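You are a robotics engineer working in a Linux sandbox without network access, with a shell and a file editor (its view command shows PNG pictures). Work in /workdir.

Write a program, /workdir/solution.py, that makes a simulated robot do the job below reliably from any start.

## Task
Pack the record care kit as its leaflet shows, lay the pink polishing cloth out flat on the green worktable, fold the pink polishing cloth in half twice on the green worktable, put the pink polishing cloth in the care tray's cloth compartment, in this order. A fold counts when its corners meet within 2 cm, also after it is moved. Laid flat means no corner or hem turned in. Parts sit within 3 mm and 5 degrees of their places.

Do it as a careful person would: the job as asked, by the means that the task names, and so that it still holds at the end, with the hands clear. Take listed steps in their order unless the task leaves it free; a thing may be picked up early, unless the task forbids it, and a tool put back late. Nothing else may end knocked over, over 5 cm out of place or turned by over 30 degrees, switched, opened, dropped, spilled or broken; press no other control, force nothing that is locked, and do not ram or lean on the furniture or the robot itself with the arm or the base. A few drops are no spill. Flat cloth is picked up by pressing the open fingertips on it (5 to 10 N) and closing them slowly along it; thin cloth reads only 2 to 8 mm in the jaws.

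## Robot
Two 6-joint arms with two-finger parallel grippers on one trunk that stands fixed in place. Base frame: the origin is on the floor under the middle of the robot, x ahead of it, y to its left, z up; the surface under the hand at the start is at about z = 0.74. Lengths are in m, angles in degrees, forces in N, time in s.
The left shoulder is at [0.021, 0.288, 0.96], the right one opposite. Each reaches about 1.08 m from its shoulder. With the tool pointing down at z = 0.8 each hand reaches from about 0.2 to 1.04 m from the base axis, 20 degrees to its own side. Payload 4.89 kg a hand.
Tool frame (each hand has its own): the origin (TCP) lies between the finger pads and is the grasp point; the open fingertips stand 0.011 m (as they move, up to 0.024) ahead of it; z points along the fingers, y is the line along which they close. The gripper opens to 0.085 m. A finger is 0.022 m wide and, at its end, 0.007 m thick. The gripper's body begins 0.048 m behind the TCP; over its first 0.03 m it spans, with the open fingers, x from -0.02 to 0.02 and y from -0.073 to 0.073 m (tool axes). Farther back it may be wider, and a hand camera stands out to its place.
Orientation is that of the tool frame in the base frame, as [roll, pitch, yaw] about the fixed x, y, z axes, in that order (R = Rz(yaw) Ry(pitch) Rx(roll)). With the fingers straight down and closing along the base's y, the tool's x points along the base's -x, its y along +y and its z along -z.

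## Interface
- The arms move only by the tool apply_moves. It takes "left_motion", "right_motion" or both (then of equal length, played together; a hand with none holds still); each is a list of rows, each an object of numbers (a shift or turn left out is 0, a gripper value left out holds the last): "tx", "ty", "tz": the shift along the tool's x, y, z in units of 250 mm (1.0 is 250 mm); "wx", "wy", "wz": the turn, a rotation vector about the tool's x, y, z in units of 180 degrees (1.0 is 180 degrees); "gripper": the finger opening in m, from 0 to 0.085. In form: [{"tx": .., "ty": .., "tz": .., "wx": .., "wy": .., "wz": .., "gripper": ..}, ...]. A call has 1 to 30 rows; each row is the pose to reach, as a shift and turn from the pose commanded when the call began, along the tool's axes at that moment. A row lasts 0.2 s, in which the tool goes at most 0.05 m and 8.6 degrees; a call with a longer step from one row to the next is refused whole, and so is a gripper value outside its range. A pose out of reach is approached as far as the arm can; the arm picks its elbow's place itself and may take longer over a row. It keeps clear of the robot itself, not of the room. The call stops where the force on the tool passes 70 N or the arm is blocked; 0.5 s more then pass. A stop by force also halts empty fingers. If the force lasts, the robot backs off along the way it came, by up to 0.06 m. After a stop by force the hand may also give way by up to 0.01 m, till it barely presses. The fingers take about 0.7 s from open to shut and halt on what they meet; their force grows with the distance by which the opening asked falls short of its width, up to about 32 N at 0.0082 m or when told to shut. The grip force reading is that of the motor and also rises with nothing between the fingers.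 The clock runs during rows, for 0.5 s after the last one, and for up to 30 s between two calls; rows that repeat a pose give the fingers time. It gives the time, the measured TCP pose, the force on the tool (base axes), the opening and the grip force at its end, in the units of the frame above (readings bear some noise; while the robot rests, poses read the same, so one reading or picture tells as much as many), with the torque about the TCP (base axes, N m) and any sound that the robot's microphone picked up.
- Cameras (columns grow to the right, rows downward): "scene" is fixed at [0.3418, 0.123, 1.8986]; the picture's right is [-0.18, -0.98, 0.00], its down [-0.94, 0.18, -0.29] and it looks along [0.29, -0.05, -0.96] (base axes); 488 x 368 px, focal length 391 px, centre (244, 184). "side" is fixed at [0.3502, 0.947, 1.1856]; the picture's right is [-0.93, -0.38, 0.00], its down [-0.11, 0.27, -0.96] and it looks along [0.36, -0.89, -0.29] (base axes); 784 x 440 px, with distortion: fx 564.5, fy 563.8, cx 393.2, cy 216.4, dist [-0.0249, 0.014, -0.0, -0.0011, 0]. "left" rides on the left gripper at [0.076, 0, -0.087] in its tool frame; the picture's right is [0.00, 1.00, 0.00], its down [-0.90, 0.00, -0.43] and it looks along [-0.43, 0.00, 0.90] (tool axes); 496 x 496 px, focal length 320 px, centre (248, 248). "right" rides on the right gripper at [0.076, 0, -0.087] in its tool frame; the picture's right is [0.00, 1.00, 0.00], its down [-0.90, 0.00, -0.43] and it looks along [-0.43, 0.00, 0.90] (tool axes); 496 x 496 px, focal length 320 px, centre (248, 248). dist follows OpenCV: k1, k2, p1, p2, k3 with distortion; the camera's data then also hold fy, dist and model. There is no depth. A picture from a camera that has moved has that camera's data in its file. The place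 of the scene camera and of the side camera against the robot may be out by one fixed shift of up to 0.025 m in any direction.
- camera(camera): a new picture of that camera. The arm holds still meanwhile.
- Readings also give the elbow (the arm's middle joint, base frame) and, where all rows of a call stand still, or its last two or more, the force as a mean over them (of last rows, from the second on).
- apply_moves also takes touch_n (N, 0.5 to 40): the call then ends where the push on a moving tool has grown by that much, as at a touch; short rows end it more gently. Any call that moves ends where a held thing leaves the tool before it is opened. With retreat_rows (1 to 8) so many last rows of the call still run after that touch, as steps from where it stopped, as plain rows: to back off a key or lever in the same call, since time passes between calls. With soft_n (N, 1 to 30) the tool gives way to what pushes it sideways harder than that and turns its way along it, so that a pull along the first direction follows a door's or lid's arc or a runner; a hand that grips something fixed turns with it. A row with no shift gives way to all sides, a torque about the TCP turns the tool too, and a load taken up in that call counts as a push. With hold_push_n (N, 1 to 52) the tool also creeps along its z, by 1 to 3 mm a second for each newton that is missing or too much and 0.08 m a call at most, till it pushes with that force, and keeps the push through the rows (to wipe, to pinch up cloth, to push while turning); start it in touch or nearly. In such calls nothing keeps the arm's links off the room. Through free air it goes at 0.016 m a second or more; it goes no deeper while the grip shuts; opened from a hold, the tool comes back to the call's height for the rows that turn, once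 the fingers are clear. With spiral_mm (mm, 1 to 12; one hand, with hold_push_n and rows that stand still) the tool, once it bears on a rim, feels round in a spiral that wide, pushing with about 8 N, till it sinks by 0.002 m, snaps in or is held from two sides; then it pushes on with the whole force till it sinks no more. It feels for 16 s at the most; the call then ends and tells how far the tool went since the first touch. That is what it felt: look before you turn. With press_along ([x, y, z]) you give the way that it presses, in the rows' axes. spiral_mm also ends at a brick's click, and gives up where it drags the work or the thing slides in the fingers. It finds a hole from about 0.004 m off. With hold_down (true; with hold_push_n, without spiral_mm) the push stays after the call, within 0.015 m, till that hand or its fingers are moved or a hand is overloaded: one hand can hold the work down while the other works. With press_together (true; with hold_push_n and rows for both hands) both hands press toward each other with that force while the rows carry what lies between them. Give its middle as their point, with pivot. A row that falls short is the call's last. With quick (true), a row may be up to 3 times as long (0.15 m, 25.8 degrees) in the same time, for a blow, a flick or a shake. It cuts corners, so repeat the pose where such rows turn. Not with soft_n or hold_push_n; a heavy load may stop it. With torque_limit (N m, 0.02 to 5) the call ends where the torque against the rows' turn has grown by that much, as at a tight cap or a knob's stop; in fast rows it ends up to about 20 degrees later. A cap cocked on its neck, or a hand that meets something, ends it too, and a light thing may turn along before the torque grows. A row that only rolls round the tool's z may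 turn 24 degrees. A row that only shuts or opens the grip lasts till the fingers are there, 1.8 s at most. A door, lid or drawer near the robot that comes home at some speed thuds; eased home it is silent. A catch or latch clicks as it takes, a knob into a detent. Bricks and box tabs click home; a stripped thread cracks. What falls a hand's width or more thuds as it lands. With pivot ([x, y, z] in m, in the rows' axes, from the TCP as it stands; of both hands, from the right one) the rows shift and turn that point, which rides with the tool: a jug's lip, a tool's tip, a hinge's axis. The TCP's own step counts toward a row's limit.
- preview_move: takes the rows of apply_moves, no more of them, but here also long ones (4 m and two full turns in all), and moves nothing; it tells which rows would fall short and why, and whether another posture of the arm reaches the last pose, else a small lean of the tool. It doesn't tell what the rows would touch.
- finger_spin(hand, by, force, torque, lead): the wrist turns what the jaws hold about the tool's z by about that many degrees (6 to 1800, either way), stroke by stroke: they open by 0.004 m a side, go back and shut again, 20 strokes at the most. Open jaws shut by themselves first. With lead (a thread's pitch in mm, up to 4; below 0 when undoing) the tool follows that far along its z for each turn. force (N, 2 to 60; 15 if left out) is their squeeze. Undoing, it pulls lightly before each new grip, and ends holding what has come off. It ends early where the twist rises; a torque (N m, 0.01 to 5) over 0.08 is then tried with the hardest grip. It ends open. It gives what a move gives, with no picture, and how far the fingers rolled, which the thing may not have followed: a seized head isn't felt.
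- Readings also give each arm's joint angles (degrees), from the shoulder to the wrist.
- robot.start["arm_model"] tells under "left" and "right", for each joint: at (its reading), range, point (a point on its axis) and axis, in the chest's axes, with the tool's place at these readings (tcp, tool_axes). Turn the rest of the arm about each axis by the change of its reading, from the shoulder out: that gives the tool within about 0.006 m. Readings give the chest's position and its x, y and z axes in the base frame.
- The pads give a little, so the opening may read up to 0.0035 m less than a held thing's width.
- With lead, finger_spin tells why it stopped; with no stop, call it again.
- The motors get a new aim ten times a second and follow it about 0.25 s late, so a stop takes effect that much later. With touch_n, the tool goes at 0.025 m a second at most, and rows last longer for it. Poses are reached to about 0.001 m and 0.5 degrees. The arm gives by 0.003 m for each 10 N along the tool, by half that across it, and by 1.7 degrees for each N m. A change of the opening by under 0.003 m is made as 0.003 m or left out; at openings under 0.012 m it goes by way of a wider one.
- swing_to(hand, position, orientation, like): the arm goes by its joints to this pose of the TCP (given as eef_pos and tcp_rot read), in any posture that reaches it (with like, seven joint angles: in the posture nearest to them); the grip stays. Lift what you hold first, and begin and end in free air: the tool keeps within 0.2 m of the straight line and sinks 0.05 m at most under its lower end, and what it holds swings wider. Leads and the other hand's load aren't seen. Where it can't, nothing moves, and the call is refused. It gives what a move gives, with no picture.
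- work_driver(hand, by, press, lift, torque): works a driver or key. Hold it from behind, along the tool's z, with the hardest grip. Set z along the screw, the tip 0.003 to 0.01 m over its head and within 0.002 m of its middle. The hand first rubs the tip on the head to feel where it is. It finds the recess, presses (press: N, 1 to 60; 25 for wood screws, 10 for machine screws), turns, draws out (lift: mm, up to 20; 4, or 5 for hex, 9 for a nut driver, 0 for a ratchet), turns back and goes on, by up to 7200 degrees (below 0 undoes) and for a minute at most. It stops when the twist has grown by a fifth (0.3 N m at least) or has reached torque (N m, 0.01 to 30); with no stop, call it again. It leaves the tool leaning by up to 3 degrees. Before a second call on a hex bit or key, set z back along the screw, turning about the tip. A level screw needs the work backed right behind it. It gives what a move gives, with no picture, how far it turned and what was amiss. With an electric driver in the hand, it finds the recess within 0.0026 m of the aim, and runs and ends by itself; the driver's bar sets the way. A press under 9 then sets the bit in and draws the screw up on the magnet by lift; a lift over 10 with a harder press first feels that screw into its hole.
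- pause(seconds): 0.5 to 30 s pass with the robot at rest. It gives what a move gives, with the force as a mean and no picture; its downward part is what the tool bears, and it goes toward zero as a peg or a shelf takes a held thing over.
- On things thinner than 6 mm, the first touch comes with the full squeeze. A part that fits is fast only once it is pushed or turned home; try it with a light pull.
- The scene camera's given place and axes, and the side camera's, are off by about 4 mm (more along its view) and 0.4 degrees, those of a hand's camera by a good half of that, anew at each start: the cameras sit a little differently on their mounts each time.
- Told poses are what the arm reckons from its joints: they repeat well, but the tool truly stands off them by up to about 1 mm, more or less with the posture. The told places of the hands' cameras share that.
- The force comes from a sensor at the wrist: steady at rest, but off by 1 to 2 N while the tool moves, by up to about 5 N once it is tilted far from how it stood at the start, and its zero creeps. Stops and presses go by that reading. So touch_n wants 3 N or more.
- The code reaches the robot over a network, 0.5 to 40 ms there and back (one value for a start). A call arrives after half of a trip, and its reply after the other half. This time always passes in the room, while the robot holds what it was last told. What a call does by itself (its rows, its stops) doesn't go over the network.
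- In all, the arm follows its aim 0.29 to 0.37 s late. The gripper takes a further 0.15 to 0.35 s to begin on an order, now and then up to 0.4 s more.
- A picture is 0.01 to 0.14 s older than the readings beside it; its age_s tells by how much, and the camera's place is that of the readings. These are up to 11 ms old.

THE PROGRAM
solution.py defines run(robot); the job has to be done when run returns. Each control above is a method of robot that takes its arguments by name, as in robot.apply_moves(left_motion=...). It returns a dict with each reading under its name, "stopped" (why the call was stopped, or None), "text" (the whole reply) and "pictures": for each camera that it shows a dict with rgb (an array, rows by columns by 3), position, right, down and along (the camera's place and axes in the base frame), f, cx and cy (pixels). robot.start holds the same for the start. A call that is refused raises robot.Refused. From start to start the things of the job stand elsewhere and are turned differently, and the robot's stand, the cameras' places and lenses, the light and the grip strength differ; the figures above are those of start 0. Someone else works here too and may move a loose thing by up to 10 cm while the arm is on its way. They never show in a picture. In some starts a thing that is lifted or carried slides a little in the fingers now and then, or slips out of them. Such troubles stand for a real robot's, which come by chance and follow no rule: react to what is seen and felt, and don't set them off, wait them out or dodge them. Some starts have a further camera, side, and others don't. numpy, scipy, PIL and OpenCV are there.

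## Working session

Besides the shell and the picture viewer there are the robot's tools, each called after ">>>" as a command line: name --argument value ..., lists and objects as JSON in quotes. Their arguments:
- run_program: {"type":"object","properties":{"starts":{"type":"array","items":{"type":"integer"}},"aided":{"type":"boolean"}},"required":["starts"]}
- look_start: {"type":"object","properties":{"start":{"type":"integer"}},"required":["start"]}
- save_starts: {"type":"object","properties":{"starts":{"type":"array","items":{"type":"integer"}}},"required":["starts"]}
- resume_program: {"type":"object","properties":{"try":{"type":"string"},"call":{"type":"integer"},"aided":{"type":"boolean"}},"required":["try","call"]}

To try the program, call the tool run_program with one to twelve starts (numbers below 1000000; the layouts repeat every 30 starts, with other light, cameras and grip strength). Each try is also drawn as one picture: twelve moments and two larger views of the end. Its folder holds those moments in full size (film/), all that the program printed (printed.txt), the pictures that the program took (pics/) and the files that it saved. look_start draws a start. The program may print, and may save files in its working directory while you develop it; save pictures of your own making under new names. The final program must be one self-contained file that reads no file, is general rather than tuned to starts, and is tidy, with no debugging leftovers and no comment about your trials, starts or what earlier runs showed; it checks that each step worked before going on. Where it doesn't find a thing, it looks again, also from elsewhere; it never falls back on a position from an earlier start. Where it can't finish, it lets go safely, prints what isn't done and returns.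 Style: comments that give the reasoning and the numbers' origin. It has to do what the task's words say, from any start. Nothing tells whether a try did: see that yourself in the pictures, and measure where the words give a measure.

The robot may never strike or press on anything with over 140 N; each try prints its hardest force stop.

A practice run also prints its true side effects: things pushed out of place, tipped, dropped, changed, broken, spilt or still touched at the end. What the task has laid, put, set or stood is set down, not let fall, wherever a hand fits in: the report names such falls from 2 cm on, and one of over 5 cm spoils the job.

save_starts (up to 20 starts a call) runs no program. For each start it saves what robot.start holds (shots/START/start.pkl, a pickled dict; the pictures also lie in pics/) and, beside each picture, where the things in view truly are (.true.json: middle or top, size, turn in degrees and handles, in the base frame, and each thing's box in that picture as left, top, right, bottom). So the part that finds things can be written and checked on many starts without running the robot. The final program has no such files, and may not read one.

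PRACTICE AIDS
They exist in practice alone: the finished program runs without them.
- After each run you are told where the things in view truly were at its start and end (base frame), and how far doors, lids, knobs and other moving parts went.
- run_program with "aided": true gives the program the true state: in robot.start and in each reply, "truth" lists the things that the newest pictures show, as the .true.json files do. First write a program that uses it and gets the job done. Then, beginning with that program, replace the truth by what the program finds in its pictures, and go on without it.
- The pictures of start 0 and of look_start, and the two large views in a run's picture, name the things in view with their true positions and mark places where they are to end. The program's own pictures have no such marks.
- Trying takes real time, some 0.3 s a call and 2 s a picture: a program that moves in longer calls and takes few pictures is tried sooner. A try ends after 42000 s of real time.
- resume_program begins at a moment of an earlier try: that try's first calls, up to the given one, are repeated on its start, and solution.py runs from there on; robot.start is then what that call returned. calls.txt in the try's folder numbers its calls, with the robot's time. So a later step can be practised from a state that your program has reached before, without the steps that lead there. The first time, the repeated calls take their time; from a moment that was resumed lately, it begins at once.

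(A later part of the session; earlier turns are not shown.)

View /tmp/m.png

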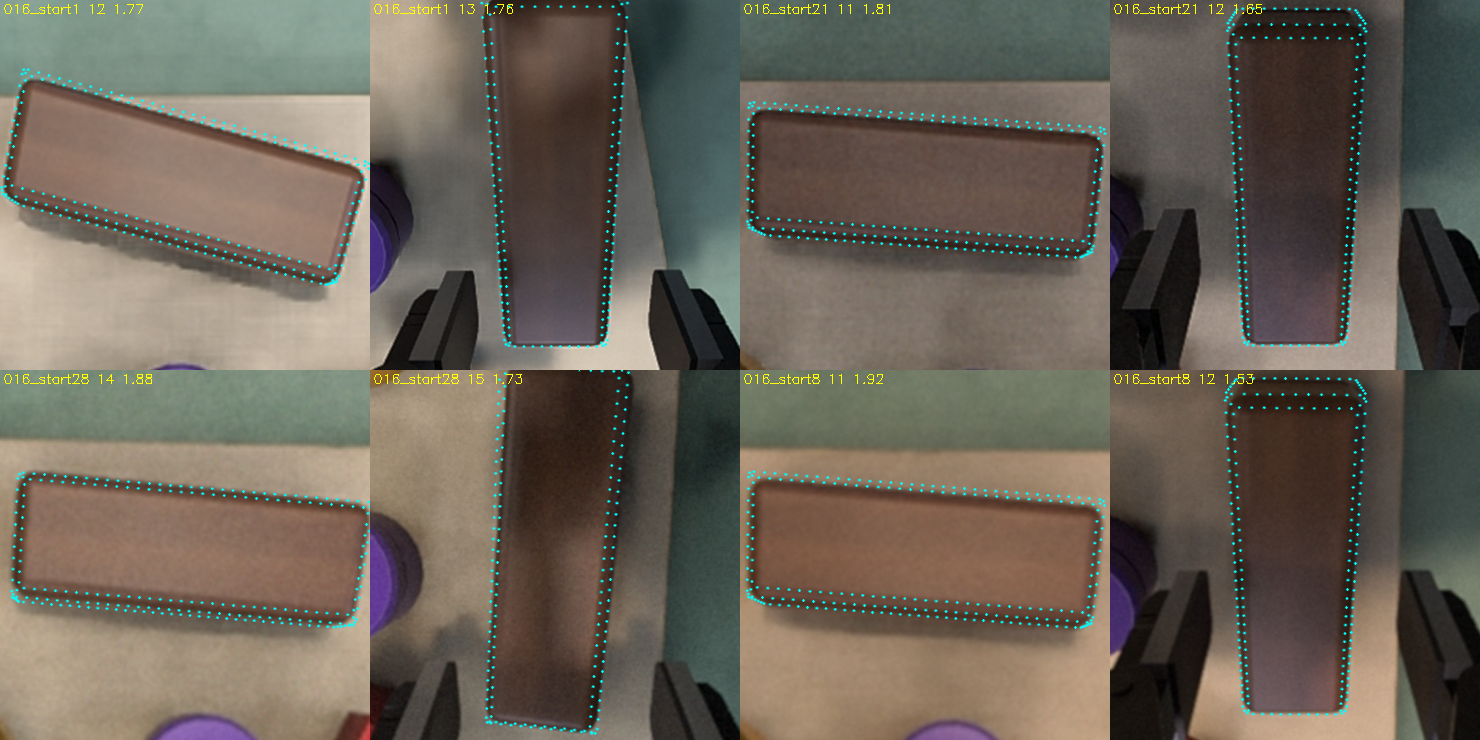

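```bash
cd /workdir; ls; ls src dev runs; wc -l src/*; cat src/00_head.py src/10_arms.py
```

```text
dev
pics
runs
shots
solution.py
src
start0
t1.py
t2.py
dev:
base0.py
base1.py
build.sh
colstat.py
coltab.py
e1.py
e2.py
e3.py
e4.py
e5.py
e6.py
e7.py
e8.py
g1.py
g2.py
g3.py
g4.py
g5.py
g6.py
g7.py
g8.py
g9.py
ins.py
lg.sh
lib.py
m1.py
mock.py
mont.py
mounts.pkl
ov.py
ov2.py
p1.py
p2.py
prof.py
res.sh
s1.py
sh.py
shim.py
trace.py
tray_fit.py
util.py
v1.py

runs:
003_start8
004_start0
005_start0
006_start0
006_start11
006_start18
007_start11
007_start18
008_start18
009_start18
010_start18
011_start18
013_start0
013_start12
013_start13
013_start27
013_start8
014_start0
014_start12
014_start13
014_start8
016_start1
016_start12
016_start13
016_start16
016_start21
016_start23
016_start28
016_start8

src:
00_head.py
10_arms.py
18_colour.py
20_view.py
25_kit.py
30_shape.py
32_parts.py
40_fit.py
42_tray.py
44_search.py
50_bench.py
55_pack.py
   93 src/00_head.py
  138 src/10_arms.py
   55 src/18_colour.py
  157 src/20_view.py
   36 src/25_kit.py
  124 src/30_shape.py
   30 src/32_parts.py
   32 src/40_fit.py
   94 src/42_tray.py
  182 src/44_search.py
  163 src/50_bench.py
  355 src/55_pack.py
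 1459 total
"""Pack the record care kit, lay the polishing cloth flat, fold it twice and stow it.

Lengths are in metres and angles in degrees; poses are 4 x 4 matrices in the base frame.
"""
import collections
import copy
import functools
import itertools

import cv2
import numpy as np
from scipy import ndimage, optimize
from scipy.spatial.transform import Rotation

HANDS = ("left", "right")
UP = np.array([0.0, 0.0, 1.0])


class GiveUp(Exception):
    """A step cannot be finished; the message says what is left undone."""


# ------------------------------------------------------------------------------------------------
# Geometry
# ------------------------------------------------------------------------------------------------

def unit(vector):
    vector = np.asarray(vector, float)
    return vector / np.maximum(np.linalg.norm(vector, axis=-1, keepdims=True), 1e-12)


def dist(a, b):
    return np.linalg.norm(np.asarray(a) - np.asarray(b), axis=-1)


def wrap(angle, period=360.0):
    return (angle + period / 2) % period - period / 2


def bearing(vector):
    return np.degrees(np.arctan2(vector[1], vector[0]))


def toward(angle):
    """The level unit vector with that bearing, as (x, y)."""
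    return np.array([np.cos(np.radians(angle)), np.sin(np.radians(angle))])


def spin(axis, angle):
    return Rotation.from_rotvec(unit(axis) * np.radians(angle)).as_matrix()


def angle_between(a, b):
    return np.degrees(np.arccos(np.clip(unit(a) @ unit(b), -1.0, 1.0)))


def swing(a, b):
    """The smallest rotation that takes direction a to direction b."""
    axis = np.cross(a, b)
    return spin(axis if np.linalg.norm(axis) > 1e-9 else [1, 0, 0], angle_between(a, b))


def pose(position, rotation=np.eye(3)):
    result = np.eye(4)
    result[:3, :3], result[:3, 3] = rotation, position
    return result


def shifted(frame, shift):
    return pose(frame[:3, 3] + shift, frame[:3, :3])


def at_height(frame, z):
    return pose([*frame[:2, 3], z], frame[:3, :3])


def apply(frame, points):
    return np.asarray(points) @ frame[:3, :3].T + frame[:3, 3]


def inverse(frame):
    return pose(-frame[:3, :3].T @ frame[:3, 3], frame[:3, :3].T)


def nudged(frame, change):
    """The frame shifted by change[:3] and turned about its own origin by the vector change[3:]."""
    return pose(frame[:3, 3] + change[:3], Rotation.from_rotvec(change[3:]).as_matrix() @ frame[:3, :3])


def turn_between(a, b):
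    return np.degrees(Rotation.from_matrix(a[:3, :3].T @ b[:3, :3]).magnitude())


# ------------------------------------------------------------------------------------------------
# Arms
# ------------------------------------------------------------------------------------------------

DOWN = np.diag([-1.0, 1.0, -1.0])   # fingers down, closing along y, camera on the robot's side
WIDE_OPEN = 0.085
WRIST_OFFSET = 0.133                # the wrist lies this far beside the arm's plane (arm_model)
WRIST_RANGE = 168.0                 # the last joint has +-175 degrees


def tool(position, yaw=0.0, lean=(0.0, 0.0)):
    """Fingers down, turned by yaw; lean is a level vector (degrees long) that the body tips toward."""
    return pose(position, spin([-lean[1], lean[0], 0], np.hypot(*lean)) @ spin(UP, yaw) @ DOWN)


def fingertip(opening):
    """How far the fingertips stand ahead of the TCP: 11 mm open, 24 mm shut, on a 57 mm link's arc."""
    link = 0.05715
    return 0.024 - link * (0.9957 - np.sqrt(1 - ((opening / 2 - 0.0053) / link) ** 2))


class Arms:
    """Moves the hands through base-frame poses. Rows count from the last commanded pose, so that is kept."""

    def __init__(self, robot):
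        self.robot = robot
        self.reply = robot.start
        self.axis = {hand: np.array(robot.start["arm_model"][hand]["point"][0][:2]) for hand in HANDS}
        self.aim = {hand: self.pose(hand) for hand in HANDS}

    def pose(self, hand):
        rotation = Rotation.from_euler("xyz", self.reply[hand + "_tcp_rot"], degrees=True)
        return pose(self.reply[hand + "_eef_pos"], rotation.as_matrix())

    def gap(self, hand):
        return self.reply[hand + "_finger_gap"]

    def force(self, hand):
        return np.array(self.reply[hand + "_ft_force"])

    def slack_yaw(self, hand, position):
        """The yaw at which the wrist's last joint is in the middle of its range there."""
        reach = np.asarray(position)[:2] - self.axis[hand]
        beside = np.degrees(np.arcsin(min(WRIST_OFFSET / np.linalg.norm(reach), 0.9)))
        return bearing(reach) + (beside if hand == "left" else -beside)

    def split(self, hand, frame):
        """A tool pose's lean (a rotation vector) and its yaw, unwrapped into the wrist's range."""
        lean = swing(UP, -frame[:3, 2])
        middle = self.slack_yaw(hand, frame[:3, 3])
        yaw = bearing(-(lean.T @ frame[:3, 0]))
        return Rotation.from_matrix(lean).as_rotvec(), middle + wrap(yaw - middle)

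    def wrist_allows(self, hand, frame):
        return abs(self.split(hand, frame)[1] - self.slack_yaw(hand, frame[:3, 3])) < WRIST_RANGE

    def rows_needed(self, hand, start, goal, step, turn):
        (lean_a, yaw_a), (lean_b, yaw_b) = self.split(hand, start), self.split(hand, goal)
        sweep = np.degrees(dist(lean_a, lean_b)), abs(yaw_b - yaw_a)
        angle = np.hypot(*sweep) + 0.4 * min(sweep)
        return max(1, int(np.ceil(max(dist(start[:3, 3], goal[:3, 3]) / step, angle / turn))))

    def line(self, hand, start, goal, count):
        """Poses on the straight way to the goal; the yaw goes round the way that the wrist can."""
        (lean_a, yaw_a), (lean_b, yaw_b) = self.split(hand, start), self.split(hand, goal)
        return [pose(start[:3, 3] + s * (goal[:3, 3] - start[:3, 3]),
                     Rotation.from_rotvec(lean_a + s * (lean_b - lean_a)).as_matrix()
                     @ spin(UP, yaw_a + s * (yaw_b - yaw_a)) @ DOWN)
                for s in np.arange(1, count + 1) / count]

    def route(self, goals, step=0.048, turn=8.2):
        """For each hand, poses through its list of goals; both hands reach each goal together."""
        goals = {hand: way if isinstance(way, list) else [way] for hand, way in goals.items()}
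        tracks = {hand: [self.aim[hand]] for hand in goals}
        for leg in zip(*goals.values()):
            count = max(self.rows_needed(hand, tracks[hand][-1], goal, step, turn)
                        for hand, goal in zip(goals, leg))
            for hand, goal in zip(goals, leg):
                tracks[hand] += self.line(hand, tracks[hand][-1], goal, count)
        return {hand: track[1:] for hand, track in tracks.items()}

    def rows(self, hand, track, openings=None):
        rows = []
        for index, frame in enumerate(track):
            change = inverse(self.aim[hand]) @ frame
            values = [*change[:3, 3] / 0.25, *Rotation.from_matrix(change[:3, :3]).as_rotvec() / np.pi]
            rows.append(dict(zip(("tx", "ty", "tz", "wx", "wy", "wz"), map(float, values))))
            if openings is not None and openings[index] is not None:
                rows[-1]["gripper"] = float(np.clip(openings[index], 0.0, WIDE_OPEN))
        return rows

    def play(self, tracks, grip=None, **options):
        """Run the tracks, a pose a row, and tell whether they were run to their end.

        grip gives a hand's opening: one value for all rows, or a list with one for each.
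        """
        count = len(next(iter(tracks.values())))
        openings = {hand: value if isinstance(value, list) else [value] * count
                    for hand, value in (grip or {}).items()}
        for first in range(0, count, 30):
            chunk = slice(first, first + 30)
            motions = {hand + "_motion": self.rows(hand, track[chunk], openings.get(hand, [None] * count)[chunk])
                       for hand, track in tracks.items()}
            self.reply = self.robot.apply_moves(**motions, **options)
            goals = {hand: track[chunk][-1] for hand, track in tracks.items()}
            # A row that falls short ends the call without notice, so the poses are compared.
            arrived = not self.reply["stopped"] and all(
                dist(self.pose(hand)[:3, 3], goal[:3, 3]) < 0.006 and turn_between(self.pose(hand), goal) < 3
                for hand, goal in goals.items())
            # The commanded pose is never told. Readings scatter round it by 0.5 mm, so after a plain
            # move it is put halfway between goal and reading, and errors die away instead of adding up.
            for hand, goal in goals.items():
                plain = arrived and "hold_push_n" not in options
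                self.aim[hand] = self.line(hand, goal, self.pose(hand), 2)[0] if plain else self.pose(hand)
            if not arrived:
                return False
        return True

    def move(self, grip=None, step=0.048, turn=8.2, settle=0, options=None, **goals):
        """Straight moves through the given poses (left=..., right=...), then `settle` rows at rest."""
        tracks = {hand: track + track[-1:] * settle for hand, track in self.route(goals, step, turn).items()}
        return self.play(tracks, grip, **(options or {}))

    def travel(self, grip=None, **goals):
        """A brisk move through free air, with a row at rest so that a picture can follow."""
        return self.move(grip, step=0.075, turn=20.0, settle=1, options={"quick": True}, **goals)

    def set_grip(self, **openings):
        return self.play({hand: [self.aim[hand]] for hand in openings}, openings)

    def can_reach(self, **goals):
        """Whether the hands would get through these poses, by the robot's own preview."""
        tracks = self.route(goals, step=0.25, turn=60.0)
        reply = self.robot.preview_move(**{hand + "_motion": self.rows(hand, track)
                                           for hand, track in tracks.items()})
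        return not any("fall short" in key for key in reply)
```

```bash
cd /workdir; cat src/18_colour.py src/20_view.py src/25_kit.py
```

```text
# ------------------------------------------------------------------------------------------------
# Colours
# ------------------------------------------------------------------------------------------------

# Each surface's usual RGB; the spread of log(R/G), log(B/G) and log brightness; and the correlation
# of the first two. Sampled from hand-camera pictures in varied light, shade and glare.
COLOURS = {
    "table": ((117, 136, 114), (0.04, 0.05, 0.22), -0.7),
    "board": ((168, 148, 123), (0.04, 0.05, 0.22), -0.8),
    "wood": ((160, 117, 78), (0.04, 0.07, 0.25), -0.8),
    "foam": ((78, 73, 71), (0.04, 0.05, 0.18), -0.8),
    "pink": ((135, 60, 80), (0.12, 0.08, 0.35), 0.5),
    "green": ((54, 98, 56), (0.16, 0.09, 0.30), -0.1),
    "lime": ((186, 201, 74), (0.05, 0.16, 0.20), 0.2),
    "walnut": ((100, 72, 57), (0.06, 0.06, 0.32), -0.7),
    "velvet": ((50, 30, 30), (0.12, 0.08, 0.35), 0.0),
    "purple": ((105, 70, 135), (0.12, 0.23, 0.38), 0.8),
    "black": ((40, 36, 34), (0.05, 0.08, 0.35), -0.7),
    "display": ((146, 145, 121), (0.04, 0.05, 0.26), -0.7),
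    "silver": ((135, 128, 130), (0.05, 0.10, 0.45), -0.5),
    "red": ((156, 65, 58), (0.30, 0.08, 0.50), 0.3),
    "yellow": ((152, 120, 34), (0.05, 0.16, 0.22), -0.4),
    "orange": ((160, 82, 34), (0.09, 0.20, 0.28), -0.8),
    "blue": ((42, 71, 131), (0.11, 0.12, 0.25), -0.8),
    "brass": ((128, 90, 32), (0.08, 0.17, 0.36), -0.7),
    "white": ((181, 175, 173), (0.05, 0.06, 0.25), -0.6),
    "label": ((130, 127, 120), (0.06, 0.07, 0.28), -0.6),
}
COLOUR_NAMES = list(COLOURS)
GROUNDS = ("table", "board", "wood", "foam")


def colour_odds():
    """For each RGB (6 bits a channel) and surface: the chance that it is that one and not the ground."""
    def features(rgb):
        red, green, blue = np.log(np.asarray(rgb, np.float32) + 10).T
        return np.stack([red - green, blue - green, (red + green + blue) / 3], -1)

    grid = features(np.indices((64, 64, 64)).reshape(3, -1).T * 4 + 2)
    density = {}
    for name, (rgb, spread, correlation) in COLOURS.items():
        a, b, light = ((grid - features(rgb)) / spread).T
        away = (a * a - 2 * correlation * a * b + b * b) / (1 - correlation ** 2) + light ** 2
        # Student's t with 6 degrees of freedom: glare and shade make long tails.
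        density[name] = 0.07 * (1 + away / 6) ** -4.5 / (np.prod(spread) * np.sqrt(1 - correlation ** 2))
    # The constant stands for anything else. Parts mostly stand on the table or the board.
    any_ground = sum(density[name] for name in GROUNDS) + 0.2
    usual_ground = density["table"] + density["board"] + 0.3 * density["wood"] + 0.1 * density["foam"] + 0.1
    return np.column_stack([density[name] / (any_ground if name in GROUNDS else usual_ground + density[name])
                            for name in COLOURS]).astype(np.float32)


ODDS = colour_odds()


# ------------------------------------------------------------------------------------------------
# Pictures
# ------------------------------------------------------------------------------------------------

GAMMA = 2.2
TABLE_Z = 0.740
BOARD_Z = 0.749                     # the work board under the tray is 9 mm thick
CAMERA_IN_TOOL = pose([0.076, 0.0, -0.087],
                      np.column_stack([[0, 1, 0], unit([-0.903, 0, -0.43]), unit([-0.43, 0, 0.903])]))


def hand_blocks(opening):
    """The gripper as convex blocks in its tool frame, each given by its eight corners.

    Pad and body sizes are those of the data sheet; the links between them thicken outward.
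    """
    half, tip = opening / 2, fingertip(opening)
    knuckle = max(half + 0.031, 0.064)
    stations = [(tip, 0.011, half, half + 0.007), (tip - 0.018, 0.011, half, half + 0.009),
                (tip - 0.040, 0.015, half, half + 0.020), (-0.048, 0.020, 0.004, knuckle)]
    blocks = [[(x * width, side * y, z) for z, width, inner, outer in pair for x in (-1, 1) for y in (inner, outer)]
              for side in (-1, 1) for pair in zip(stations, stations[1:])]
    for xs, y, zs in (((-0.020, 0.020), knuckle, (-0.048, -0.078)), ((-0.040, 0.040), 0.060, (-0.078, -0.16))):
        blocks.append([(x, side * y, z) for z in zs for x in xs for side in (-1, 1)])
    return np.array(blocks)


class View:
    """A picture with its camera. `mount` corrects the told place of a hand camera."""

    def __init__(self, picture, mount=np.eye(4), opening=None):
        self.rgb = picture["rgb"].astype(np.float32)
        self.told = pose(picture["position"], np.column_stack([picture[k] for k in ("right", "down", "along")]))
        self.told[:3, :3] = Rotation.from_matrix(self.told[:3, :3]).as_matrix()
        self.frame = self.told @ mount
        self.focal = picture["f"]
        self.centre = np.array([picture["cx"], picture["cy"]]) - 0.5
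        self.clear = np.ones(self.rgb.shape[:2], np.float32)
        if opening is not None:
            for block in hand_blocks(opening)[:-1]:
                self.hide(apply(self.told @ inverse(CAMERA_IN_TOOL), block), margin=9)
        self.smooth = cv2.GaussianBlur(self.rgb, (0, 0), 1.0)
        self.light = cv2.GaussianBlur((self.rgb / 255) ** GAMMA, (0, 0), 0.8)
        self.code = ((self.smooth.astype(np.int32) >> 2) @ [4096, 64, 1]).astype(np.int32)

    def odds(self, name):
        return ODDS[self.code, COLOUR_NAMES.index(name)]

    def odds_at(self, pixels, colours):
        """The odds of these colours (by index) at these pixels; zero where the view is blocked."""
        column, row = np.moveaxis(np.clip(np.rint(pixels).astype(int), 0, len(self.code) - 1), -1, 0)
        return ODDS[self.code[row, column], colours] * self.sees(pixels)

    def grain(self):
        """Edge directions as doubled-angle vectors, of length 1 on a clear edge: sharp, and spread out."""
        across, down = (cv2.Sobel(self.smooth, -1, *order) / 8 for order in ((1, 0), (0, 1)))
        field = np.dstack([(across ** 2 - down ** 2).mean(2), (2 * across * down).mean(2)])
        strength = np.linalg.norm(field, axis=2, keepdims=True)
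        field /= strength + 0.5 * cv2.GaussianBlur(strength, (0, 0), 3.0)[..., None] + 3.0 ** 2
        return field, cv2.GaussianBlur(field, (0, 0), 1.5)

    @property
    def eye(self):
        return self.frame[:3, 3]

    def project(self, points, frame=None):
        frame = self.frame if frame is None else frame
        local = (np.asarray(points) - frame[:3, 3]) @ frame[:3, :3]
        return local[..., :2] / np.maximum(local[..., 2:], 1e-3) * self.focal + self.centre

    def on_plane(self, pixels, z):
        """Where the rays through these pixels meet the level plane at height z."""
        flat = (np.asarray(pixels, float) - self.centre) / self.focal
        rays = np.concatenate([flat, np.ones_like(flat[..., :1])], -1) @ self.frame[:3, :3].T
        return self.eye + rays * ((z - self.eye[2]) / np.minimum(rays[..., 2:], -1e-3))

    def hide(self, points, margin=3):
        """Mark the outline of something convex as blocking the view."""
        hull = cv2.convexHull(np.clip(self.project(points), -5000, 5000).astype(np.int32))
        cv2.fillConvexPoly(self.clear, hull, 0.0)
        cv2.polylines(self.clear, [hull], True, 0.0, 2 * margin)

    @staticmethod
    def sample(image, pixels):
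        """Bilinear values of an image at an array of pixels; zero outside it."""
        flat = np.asarray(pixels, np.float32).reshape(-1, 2)
        padded = np.resize(flat, (len(flat) // 1024 + 1, 1024, 2)) if len(flat) else np.zeros((1, 1, 2), np.float32)
        values = cv2.remap(image, padded, None, cv2.INTER_LINEAR)
        return values.reshape(-1, *image.shape[2:])[:len(flat)].reshape(np.shape(pixels)[:-1] + image.shape[2:])

    def sees(self, pixels):
        return self.sample(self.clear, pixels) > 0.99

    def normals(self, points, tangents):
        """Pixels of points on edges, and the edges' normals in the picture."""
        pixels = self.project(points)
        along = unit(self.project(points + 1e-4 * tangents) - pixels)
        return pixels, along[:, ::-1] * [1, -1]

    def find_edges(self, pixels, normals, reach, strength):
        """Search along each normal for the nearest strong step.

        strength turns the colour steps (point, offset, rgb) into numbers. Returns the pixels found
        and a weight for each, from 0 (nothing there) to 1.
        """
        offsets = np.arange(-reach - 1, reach + 1.01, 0.5)
        line = pixels[:, None] + normals[:, None] * offsets[:, None]
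        # The lens blurs light, not grey levels, so steps are found in linear light and then scaled back.
        light = self.sample(self.light, line)
        steps = strength((light[:, 2:] - light[:, :-2]) * 255 / GAMMA
                         / (light.mean(1, keepdims=True) + 0.005) ** (1 - 1 / GAMMA))
        offsets = offsets[2:-2]
        before, middle, after = steps[:, :-2], steps[:, 1:-1], steps[:, 2:]
        peaks = np.where((middle >= before) & (middle > after), np.maximum(middle, 0), 0)
        best = np.argmax(np.sqrt(peaks) * np.exp(-0.5 * (offsets / (0.8 * reach)) ** 2), axis=1)
        a, b, c, height = (values[np.arange(len(best)), best] for values in (before, middle, after, peaks))
        found = offsets[best] + 0.25 * (a - c) / np.minimum(a - 2 * b + c, -1e-6) * (height > 0)
        weight = height ** 2 / (height ** 2 + 5.0 ** 2)     # grain makes steps of 1 or 2 grey levels
        return pixels + normals * found[:, None], weight * self.sees(line[:, 0]) * self.sees(line[:, -1])


def robust_step(residuals, size, weights, scale, stiffness=0.0):
    """The change of `size` numbers that best cancels residuals(change); those beyond `scale` count little."""
    base = residuals(np.zeros(size))
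    slope = np.column_stack([(residuals(1e-5 * axis) - base) / 1e-5 for axis in np.eye(size)])
    change = np.zeros(size)
    for _ in range(4):
        trust = weights / (1 + ((base + slope @ change) / scale) ** 2)
        change = -np.linalg.solve(slope.T @ (slope * trust[:, None]) + np.eye(size) * (stiffness + 1e-3),
                                  slope.T @ (trust * base))
    return change


class Plan:
    """A level grid on the table, for pictures straightened to a view from above."""

    def __init__(self, low, high, cell):
        self.low, self.cell = np.array(low, float), cell
        self.shape = tuple(np.ceil((np.array(high) - self.low) / cell).astype(int))
        self.points = self.place(np.moveaxis(np.indices(self.shape), 0, -1))

    def place(self, index):
        return self.low + np.asarray(index) * self.cell

    def index(self, points):
        return (np.asarray(points)[..., :2] - self.low) / self.cell

    def read(self, image, points):
        return View.sample(image.astype(np.float32), self.index(points)[..., ::-1])

    def straighten(self, view, image, z):
        """The image as it falls on the plane at height z, and where the view covers that plane."""
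        pixels = view.project(np.dstack([self.points, np.full(self.shape, z)]))
        return view.sample(image, pixels), view.sees(pixels)


# ------------------------------------------------------------------------------------------------
# The kit
# ------------------------------------------------------------------------------------------------

# Heights in the tray. Its frame has z = 0 on the room's floor, and x along it toward the pockets.
POCKET_FLOOR, FOAM_TOP, TRAY_TOP = 0.755, 0.765, 0.773
POCKET_DEPTH = FOAM_TOP - POCKET_FLOOR
TRAY_SIZE = np.array([0.420, 0.190])
POCKET_PLAY = 0.002                 # a pocket is this much wider than its part


def outline(size, spacing):
    """Points round a circle (size: diameter) or a rectangle (length, width), and their outward normals."""
    if len(size) == 1:
        outward = toward(np.linspace(0, 360, max(6, round(np.pi * size[0] / spacing)), endpoint=False)).T
        return outward * size[0] / 2, outward
    points, normals = [], []
    for outward in np.array([[1.0, 0], [0, 1], [-1, 0], [0, -1]]):
        count = max(2, round(abs(outward[::-1] @ size) / spacing))
        points.append((outward / 2 + outward[::-1] * ((np.arange(count)[:, None] + 0.5) / count - 0.5)) * size)
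        normals.append(np.tile(outward, (count, 1)))
    return np.vstack(points), np.vstack(normals)


def outside(size, points):
    """How far points lie outside such an outline; negative within."""
    if len(size) == 1:
        return np.hypot(points[..., 0], points[..., 1]) - size[0] / 2
    return np.maximum(abs(points[..., 0]) - size[0] / 2, abs(points[..., 1]) - size[1] / 2)


def block_distance(across, above):
    """Distance from an upright block, given how far a point lies outside its outline and its height range."""
    return np.hypot(np.maximum(across, 0), np.maximum(above, 0)) + np.minimum(np.maximum(across, above), 0)
```

```bash
cd /workdir; cat src/30_shape.py src/32_parts.py src/40_fit.py src/42_tray.py
```

```text
class Part:
    """One part of the kit: its shape, its pocket and where the fingers take it.

    The part's frame has its origin in the middle of its foot and z up. All figures come in mm.
    size:   (diameter,) or (length, width)
    rings:  (inset from that outline, height, colour of the band that leads to this ring) from the
            foot upward; `top` is the colour inside the last ring
    pocket: its place along and across the tray, and its turn
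    grip:   (width at the grip, height of the fingertips over the foot)
    marks:  further outlines on the top, as ((x, y, z), size, colour)
    """

    def __init__(self, name, size, rings, top, pocket, grip, marks=()):
        self.name, self.round = name, len(size) == 1
        self.size = np.array(size) / 1000
        self.inset, self.level = np.array([ring[:2] for ring in rings], float).T / 1000
        self.colours = [ring[2] for ring in rings] + [top]
        self.height = self.level[-1]
        self.radius = np.linalg.norm(self.size) / 2
        self.pocket = pose([pocket[0] / 1000, pocket[1] / 1000, POCKET_FLOOR], spin(UP, pocket[2]))
        self.grip_width, self.grip_height = np.array(grip) / 1000
        self.marks = [(np.array(place) / 1000, np.array(mark) / 1000, colour) for place, mark, colour in marks]
        self.build_edges()
        self.build_skin()

    def band_normals(self, band, outward):
        """Normals of the band that leads to that ring; the foot and the top count as bands too."""
        if band in (0, len(self.level)):
            return np.tile(UP if band else -UP, (len(outward), 1))
        rise, run = self.level[band] - self.level[band - 1], self.inset[band] - self.inset[band - 1]
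        return unit(np.column_stack([outward * rise, np.full(len(outward), run)]))

    def band_points(self, band, ring_points):
        """Points in rows across that band; ring_points gives one row for an inset."""
        ends = np.column_stack([self.inset, self.level])[band - 1:band + 1]
        count = int(np.ceil(dist(*ends) / 0.004))
        rows = ends[0] + (np.arange(count)[:, None] + 0.5) / count * (ends[1] - ends[0])
        return [np.insert(ring_points(inset), 2, z, axis=1) for inset, z in rows]

    def build_edges(self):
        """Points on all edges: place, direction, the normals of the two faces, and whether it is a crease."""
        edges = []
        for ring, (inset, z) in enumerate(zip(self.inset, self.level)):
            points, outward = outline(self.size - 2 * inset, 0.003)
            edges.append((np.insert(points, 2, z, axis=1), np.cross(UP, np.insert(outward, 2, 0, axis=1)),
                          self.band_normals(ring, outward), self.band_normals(ring + 1, outward), True))
        for place, size, _ in self.marks:
            points, outward = outline(size, 0.003)
            up = np.tile(UP, (len(points), 1))
            edges.append((np.insert(points, 2, 0, axis=1) + place,
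                          np.cross(UP, np.insert(outward, 2, 0, axis=1)), up, up, True))
        # Upright edges: a box has four; a round part has many, of which only the outline shows.
        sides = 32 if self.round else 4
        faces = toward(np.arange(sides) * 360 / sides).T
        corners = toward((np.arange(sides) + 0.5) * 360 / sides).T
        corners = corners if self.round else np.sign(corners)
        for band in range(1, len(self.level)):
            if self.level[band] - self.level[band - 1] > 0.003:
                first, second = self.band_normals(band, faces), self.band_normals(band, np.roll(faces, -1, 0))
                for row in self.band_points(band, lambda inset: corners * (self.size / 2 - inset)):
                    edges.append((row, unit(np.cross(first, second)), first, second, not self.round))
        self.edge, self.edge_way, self.edge_face, self.edge_other = (
            np.vstack([edge[k] for edge in edges]) for k in range(4))
        self.crease = np.concatenate([np.full(len(edge[0]), edge[4]) for edge in edges])

    def build_skin(self):
        """Points all over the surface, with their normals and colours."""
        patches = []
        around, outward = outline(self.size, 0.005)
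        for band in range(1, len(self.level)):
            if dist(*np.column_stack([self.inset, self.level])[band - 1:band + 1]) > 0.0025:
                for row in self.band_points(band, lambda inset: around * (1 - 2 * inset / self.size)):
                    patches.append((row, self.band_normals(band, outward), [self.colours[band]] * len(row)))
        grid = np.array(list(itertools.product(np.arange(-12, 13) * 0.004, repeat=2)))
        for band, ring in ((0, 0), (len(self.level), -1)):
            points = grid[outside(self.size - 2 * self.inset[ring], grid) < -0.001]
            colours = np.array([self.colours[band]] * len(points), object)
            for place, size, colour in self.marks if band else ():
                colours[outside(size, points - place[:2]) < 0] = colour
            patches.append((np.insert(points, 2, self.level[ring], axis=1), self.band_normals(band, points), colours))
        self.skin, self.skin_normal = (np.vstack([patch[k] for patch in patches]) for k in range(2))
        self.skin_colour = np.array([COLOUR_NAMES.index(name) for patch in patches for name in patch[2]])
        self.main_colour = np.bincount(self.skin_colour).argmax()

    def distance(self, points):
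        """Distance of points (in the part's frame) from the part; each band counts with its wider end."""
        across = outside(self.size, points)[..., None] + np.minimum(self.inset[1:], self.inset[:-1])
        above = np.maximum(points[..., 2:] - self.level[1:], self.level[:-1] - points[..., 2:])
        return block_distance(across, above).min(-1)

    def unhidden(self, points, eye):
        """Which surface points the part itself leaves in sight, found by stepping along their rays."""
        steps = points[:, None] + unit(eye - points)[:, None] * np.geomspace(0.002, 0.05, 9)[:, None]
        depth = outside(self.size, steps) + np.interp(steps[..., 2], self.level, self.inset)
        return ~((depth < -0.0004) & (steps[..., 2] > 0.0003) & (steps[..., 2] < self.height - 0.0003)).any(1)

    def edges_from(self, eye):
        """Points and directions of the edges that show from there (all in the part's frame)."""
        front, other = (((eye - self.edge) * face).sum(1) > 0 for face in (self.edge_face, self.edge_other))
        shown = np.flatnonzero((front != other) | (front & self.crease))
        shown = shown[self.unhidden(self.edge[shown], eye)]
        return self.edge[shown], self.edge_way[shown]

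    def skin_from(self, eye):
        """Surface points that show from there, their colours, and how squarely each faces the eye."""
        facing = (unit(eye - self.skin) * self.skin_normal).sum(1)
        shown = np.flatnonzero(facing > 0.2)
        shown = shown[self.unhidden(self.skin[shown], eye)]
        return self.skin[shown], self.skin_colour[shown], facing[shown]

    def seated(self):
        """The part without the foot that its pocket hides."""
        other = copy.copy(self)
        for names in (("edge", "edge_way", "edge_face", "edge_other", "crease"), ("skin", "skin_normal", "skin_colour")):
            shown = getattr(self, names[0])[:, 2] > POCKET_DEPTH + 0.001
            for name in names:
                setattr(other, name, getattr(self, name)[shown])
        return other

    def middle(self, frame):
        return apply(frame, UP * self.height / 2)


# In the order of the leaflet (its steps 2, 3 and 4). Shapes and pockets are measured in close-ups.
KIT = [
    Part("bubble level", (32,), [(0.2, 0, "green"), (0.2, 22, "green"), (4, 22, "green")], "lime",
         pocket=(179, -62, 0), grip=(32, 12), marks=[((0, 0, 22), (5.6,), "white")]),
    Part("record brush", (102, 34), [(2, 0, "velvet"), (0.5, 5, "velvet"), (0.2, 28, "walnut"), (2.5, 32, "walnut")],
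         "walnut", pocket=(86, -62, 0), grip=(34, 14)),
    Part("gel pot", (42,), [(0.8, 0, "purple"), (0, 24.5, "purple"), (1.2, 26, "purple")], "purple",
         pocket=(-6, -60, 0), grip=(42, 13)),
    Part("stylus scale", (66, 36), [(0.4, 0, "black"), (0, 21, "black")], "black",
         pocket=(159, 0, 0), grip=(36, 12),
         marks=[((19, 0, 22), (20,), "white"), ((-12, 0, 22), (32, 22), "display")]),
    Part("record weight", (56,), [(0.4, 0, "silver"), (0, 14, "silver"), (2, 16, "silver"), (12, 17, "silver"),
                                  (12, 35, "silver"), (15, 38, "silver")], "silver",
         pocket=(64, -2, 0), grip=(32, 20)),
    Part("stylus box", (40, 26), [(0.2, 0, "red"), (0.2, 25.5, "red")], "red",
         pocket=(-8, -2, 90), grip=(26, 13),
         marks=[((0, -3.8, 25.5), (39, 2), "label"), ((0, 5.3, 25.5), (28, 10), "label")]),
    Part("stylus brush", (18,), [(0, 0, "yellow"), (0, 39, "yellow"), (3, 40.5, "yellow"), (3, 49, "black")], "black",
         pocket=(174, 58, 0), grip=(18, 20)),
    Part("orange bottle", (24,), [(0.3, 0, "orange"), (0, 11, "orange"), (0, 33, "label"), (0, 37.5, "orange"),
                                  (5, 44, "orange"), (5, 54.5, "white")], "white",
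         pocket=(116, 58, 0), grip=(24, 18)),
    Part("blue bottle", (36,), [(0.3, 0, "blue"), (0, 19, "blue"), (0, 56.5, "label"), (0, 64.5, "blue"),
                                (7.5, 75.5, "blue"), (7.5, 94.5, "white")], "white",
         pocket=(54, 58, 0), grip=(36, 42)),
    Part("spindle adapter", (38,), [(0.2, 0, "brass"), (0, 22.5, "brass"), (12, 32, "brass")], "brass",
         pocket=(-6, 58, 0), grip=(38, 12)),
]


def step_size(steps):
    return np.linalg.norm(steps, axis=-1) / np.sqrt(3)


def match_edges(part, frame, view, reach):
    """The part's edge points in that view, each with the step found for it, its normal and a weight."""
    points, ways = part.edges_from(apply(inverse(frame), view.eye))
    pixels, normals = view.normals(apply(frame, points), ways @ frame[:3, :3].T)
    found, weight = view.find_edges(pixels, normals, reach, step_size)
    return points, found, normals, weight


def refine(part, frame, views, free=(0, 1, 2, 3, 4, 5), reaches=(5, 3, 2, 2)):
    """Draw the part's edges onto those in the pictures; `free` picks among shifts and turns."""
    lift = pose(UP * part.height / 2)
    basis = np.eye(6)[list(free)]
    for reach in reaches:
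        matches = [match_edges(part, frame, view, reach) for view in views]

        def moved(change):
            return nudged(frame @ lift, change @ basis) @ inverse(lift)

        def residuals(change):
            trial = moved(change)
            return np.concatenate([((view.project(apply(trial, points)) - found) * normals).sum(1)
                                   for view, (points, found, normals, _) in zip(views, matches)])

        weights = np.concatenate([match[3] for match in matches])
        frame = moved(robust_step(residuals, len(basis), weights, reach / 3, basis @ [2e5, 2e5, 2e5, 100, 100, 100]))
    return frame


# ------------------------------------------------------------------------------------------------
# Finding the tray
# ------------------------------------------------------------------------------------------------

# The tray's two dark bays as (middle along it, size).
FOAM_BAY = (0.084, np.array([0.238, 0.178]))
CLOTH_BAY = (-0.122, np.array([0.166, 0.178]))
WORK_AREA = ((0.15, -0.75), (1.00, 0.80))       # what the two hands reach of the table


def tray_borders(eye, filled):
    """Points on the borders between light wood and dark foam that show from there, each with the way to the wood."""
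    points, ways = [], []
    for x, size in (FOAM_BAY, CLOTH_BAY):
        ring, outward = outline(size, 0.006)
        points.append(np.insert(ring + [x, 0], 2, TRAY_TOP, axis=1))
        ways.append(np.insert(outward, 2, 0, axis=1))
    for part in (part for part in KIT if part not in filled):
        size, local_eye = part.size + POCKET_PLAY, apply(inverse(part.pocket), eye)
        ring, outward = (np.insert(values, 2, 0, axis=1) for values in outline(size, 0.005))
        # A pocket's wooden floor is bounded by its rim on the near side and by its wall's foot on the far side.
        near = ((local_eye - ring) * outward).sum(1) > 0
        ring[:, 2], other = np.where(near, POCKET_DEPTH, 0), np.where(near, 0, POCKET_DEPTH)
        through = ring + (local_eye - ring) * ((other - ring[:, 2]) / (local_eye[2] - ring[:, 2]))[:, None]
        shown = outside(size, through) < 1e-4
        points.append(apply(part.pocket, ring[shown]))
        ways.append(-outward[shown] @ part.pocket[:3, :3].T)
    return np.vstack(points), np.vstack(ways)


def match_tray(frame, view, reach, filled):
    """Like match_edges, for the tray's borders; it also tells which of them are in sight."""
    points, ways = tray_borders(apply(inverse(frame), view.eye), filled)
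    pixels, normals = view.normals(apply(frame, points), np.cross(UP, ways) @ frame[:3, :3].T)
    normals *= np.sign(((view.project(apply(frame, points + 0.001 * ways)) - pixels) * normals).sum(1))[:, None]
    found, weight = view.find_edges(pixels, normals, reach, lambda steps: steps @ [0.8, 0.0, -0.5])
    return points, found, normals, weight, view.sees(pixels)


def refine_tray(frame, views, filled=(), reaches=(7, 4, 3, 2, 2), mount=None):
    """Fit the tray's place to the views, and with `mount` the camera's seat on the hand as well.

    Returns the tray's frame, the mount, and the share of the borders in view that were met.
    """
    for reach in reaches:
        matches = [match_tray(frame, view, reach, filled) for view in views]

        def moved(change):
            return (nudged(frame, np.array([change[0], change[1], 0, 0, 0, change[2]])),
                    None if mount is None else nudged(mount, change[3:]))

        def residuals(change):
            trial, seat = moved(change)
            return np.concatenate([
                ((view.project(apply(trial, points), None if seat is None else view.told @ seat) - found) * normals).sum(1)
                for view, (points, found, normals, _, _) in zip(views, matches)])

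        size = 3 if mount is None else 9
        weights = np.concatenate([match[3] for match in matches])
        change = robust_step(residuals, size, weights, reach / 4, np.array([1e4, 1e4, 1e2, *[1e4] * 3, *[1e3] * 3])[:size])
        met = weights @ (abs(residuals(change)) < 1.0) / max(sum(match[4].sum() for match in matches), 25.0)
        frame, mount = moved(change)
        for view in views if mount is not None else ():
            view.frame = view.told @ mount
    return frame, mount, met


def search_tray(views, filled=(), near=None):
    """Slide and turn a drawing of the tray (light wood, dark foam) over the straightened views."""
    plan = Plan(*WORK_AREA, 0.003)
    total, cover = np.zeros((2, *plan.shape), np.float32)
    for view in views:
        image, seen = plan.straighten(view, view.odds("wood") + 0.3 * view.odds("board") - view.odds("foam"), 0.764)
        total, cover = total + image * seen, cover + seen
    image = total / np.maximum(cover, 1)
    stencil = Plan((-0.246, -0.246), (0.247, 0.247), plan.cell)
    drawing = np.where(outside(TRAY_SIZE, stencil.points) < 0, 1.5, 0.0)
    for x, size in (FOAM_BAY, CLOTH_BAY):
        drawing[outside(size, stencil.points - [x, 0]) < 0] = -1
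    for part in KIT:
        within = outside(part.size, (stencil.points - part.pocket[:2, 3]) @ part.pocket[:2, :2]) < 0
        drawing[within] = 0 if part in filled else 1.5
    middle = tuple(stencil.index([0, 0]))
    padded = np.pad(image, int(middle[0]))
    best = []
    for yaw in np.arange(0, 360, 4.0) if near is None else bearing(near[:2, 0]) + np.arange(-48, 49, 4.0):
        turned = cv2.warpAffine(drawing.astype(np.float32), cv2.getRotationMatrix2D(middle, yaw, 1), stencil.shape)
        scores = cv2.matchTemplate(padded, turned, cv2.TM_CCORR)
        cell = np.unravel_index(scores.argmax(), scores.shape)
        best.append((scores.max(), yaw, plan.place(cell)))
    _, yaw, place = max(best, key=lambda entry: entry[0])
    return pose([*place, 0], spin(UP, yaw))
```

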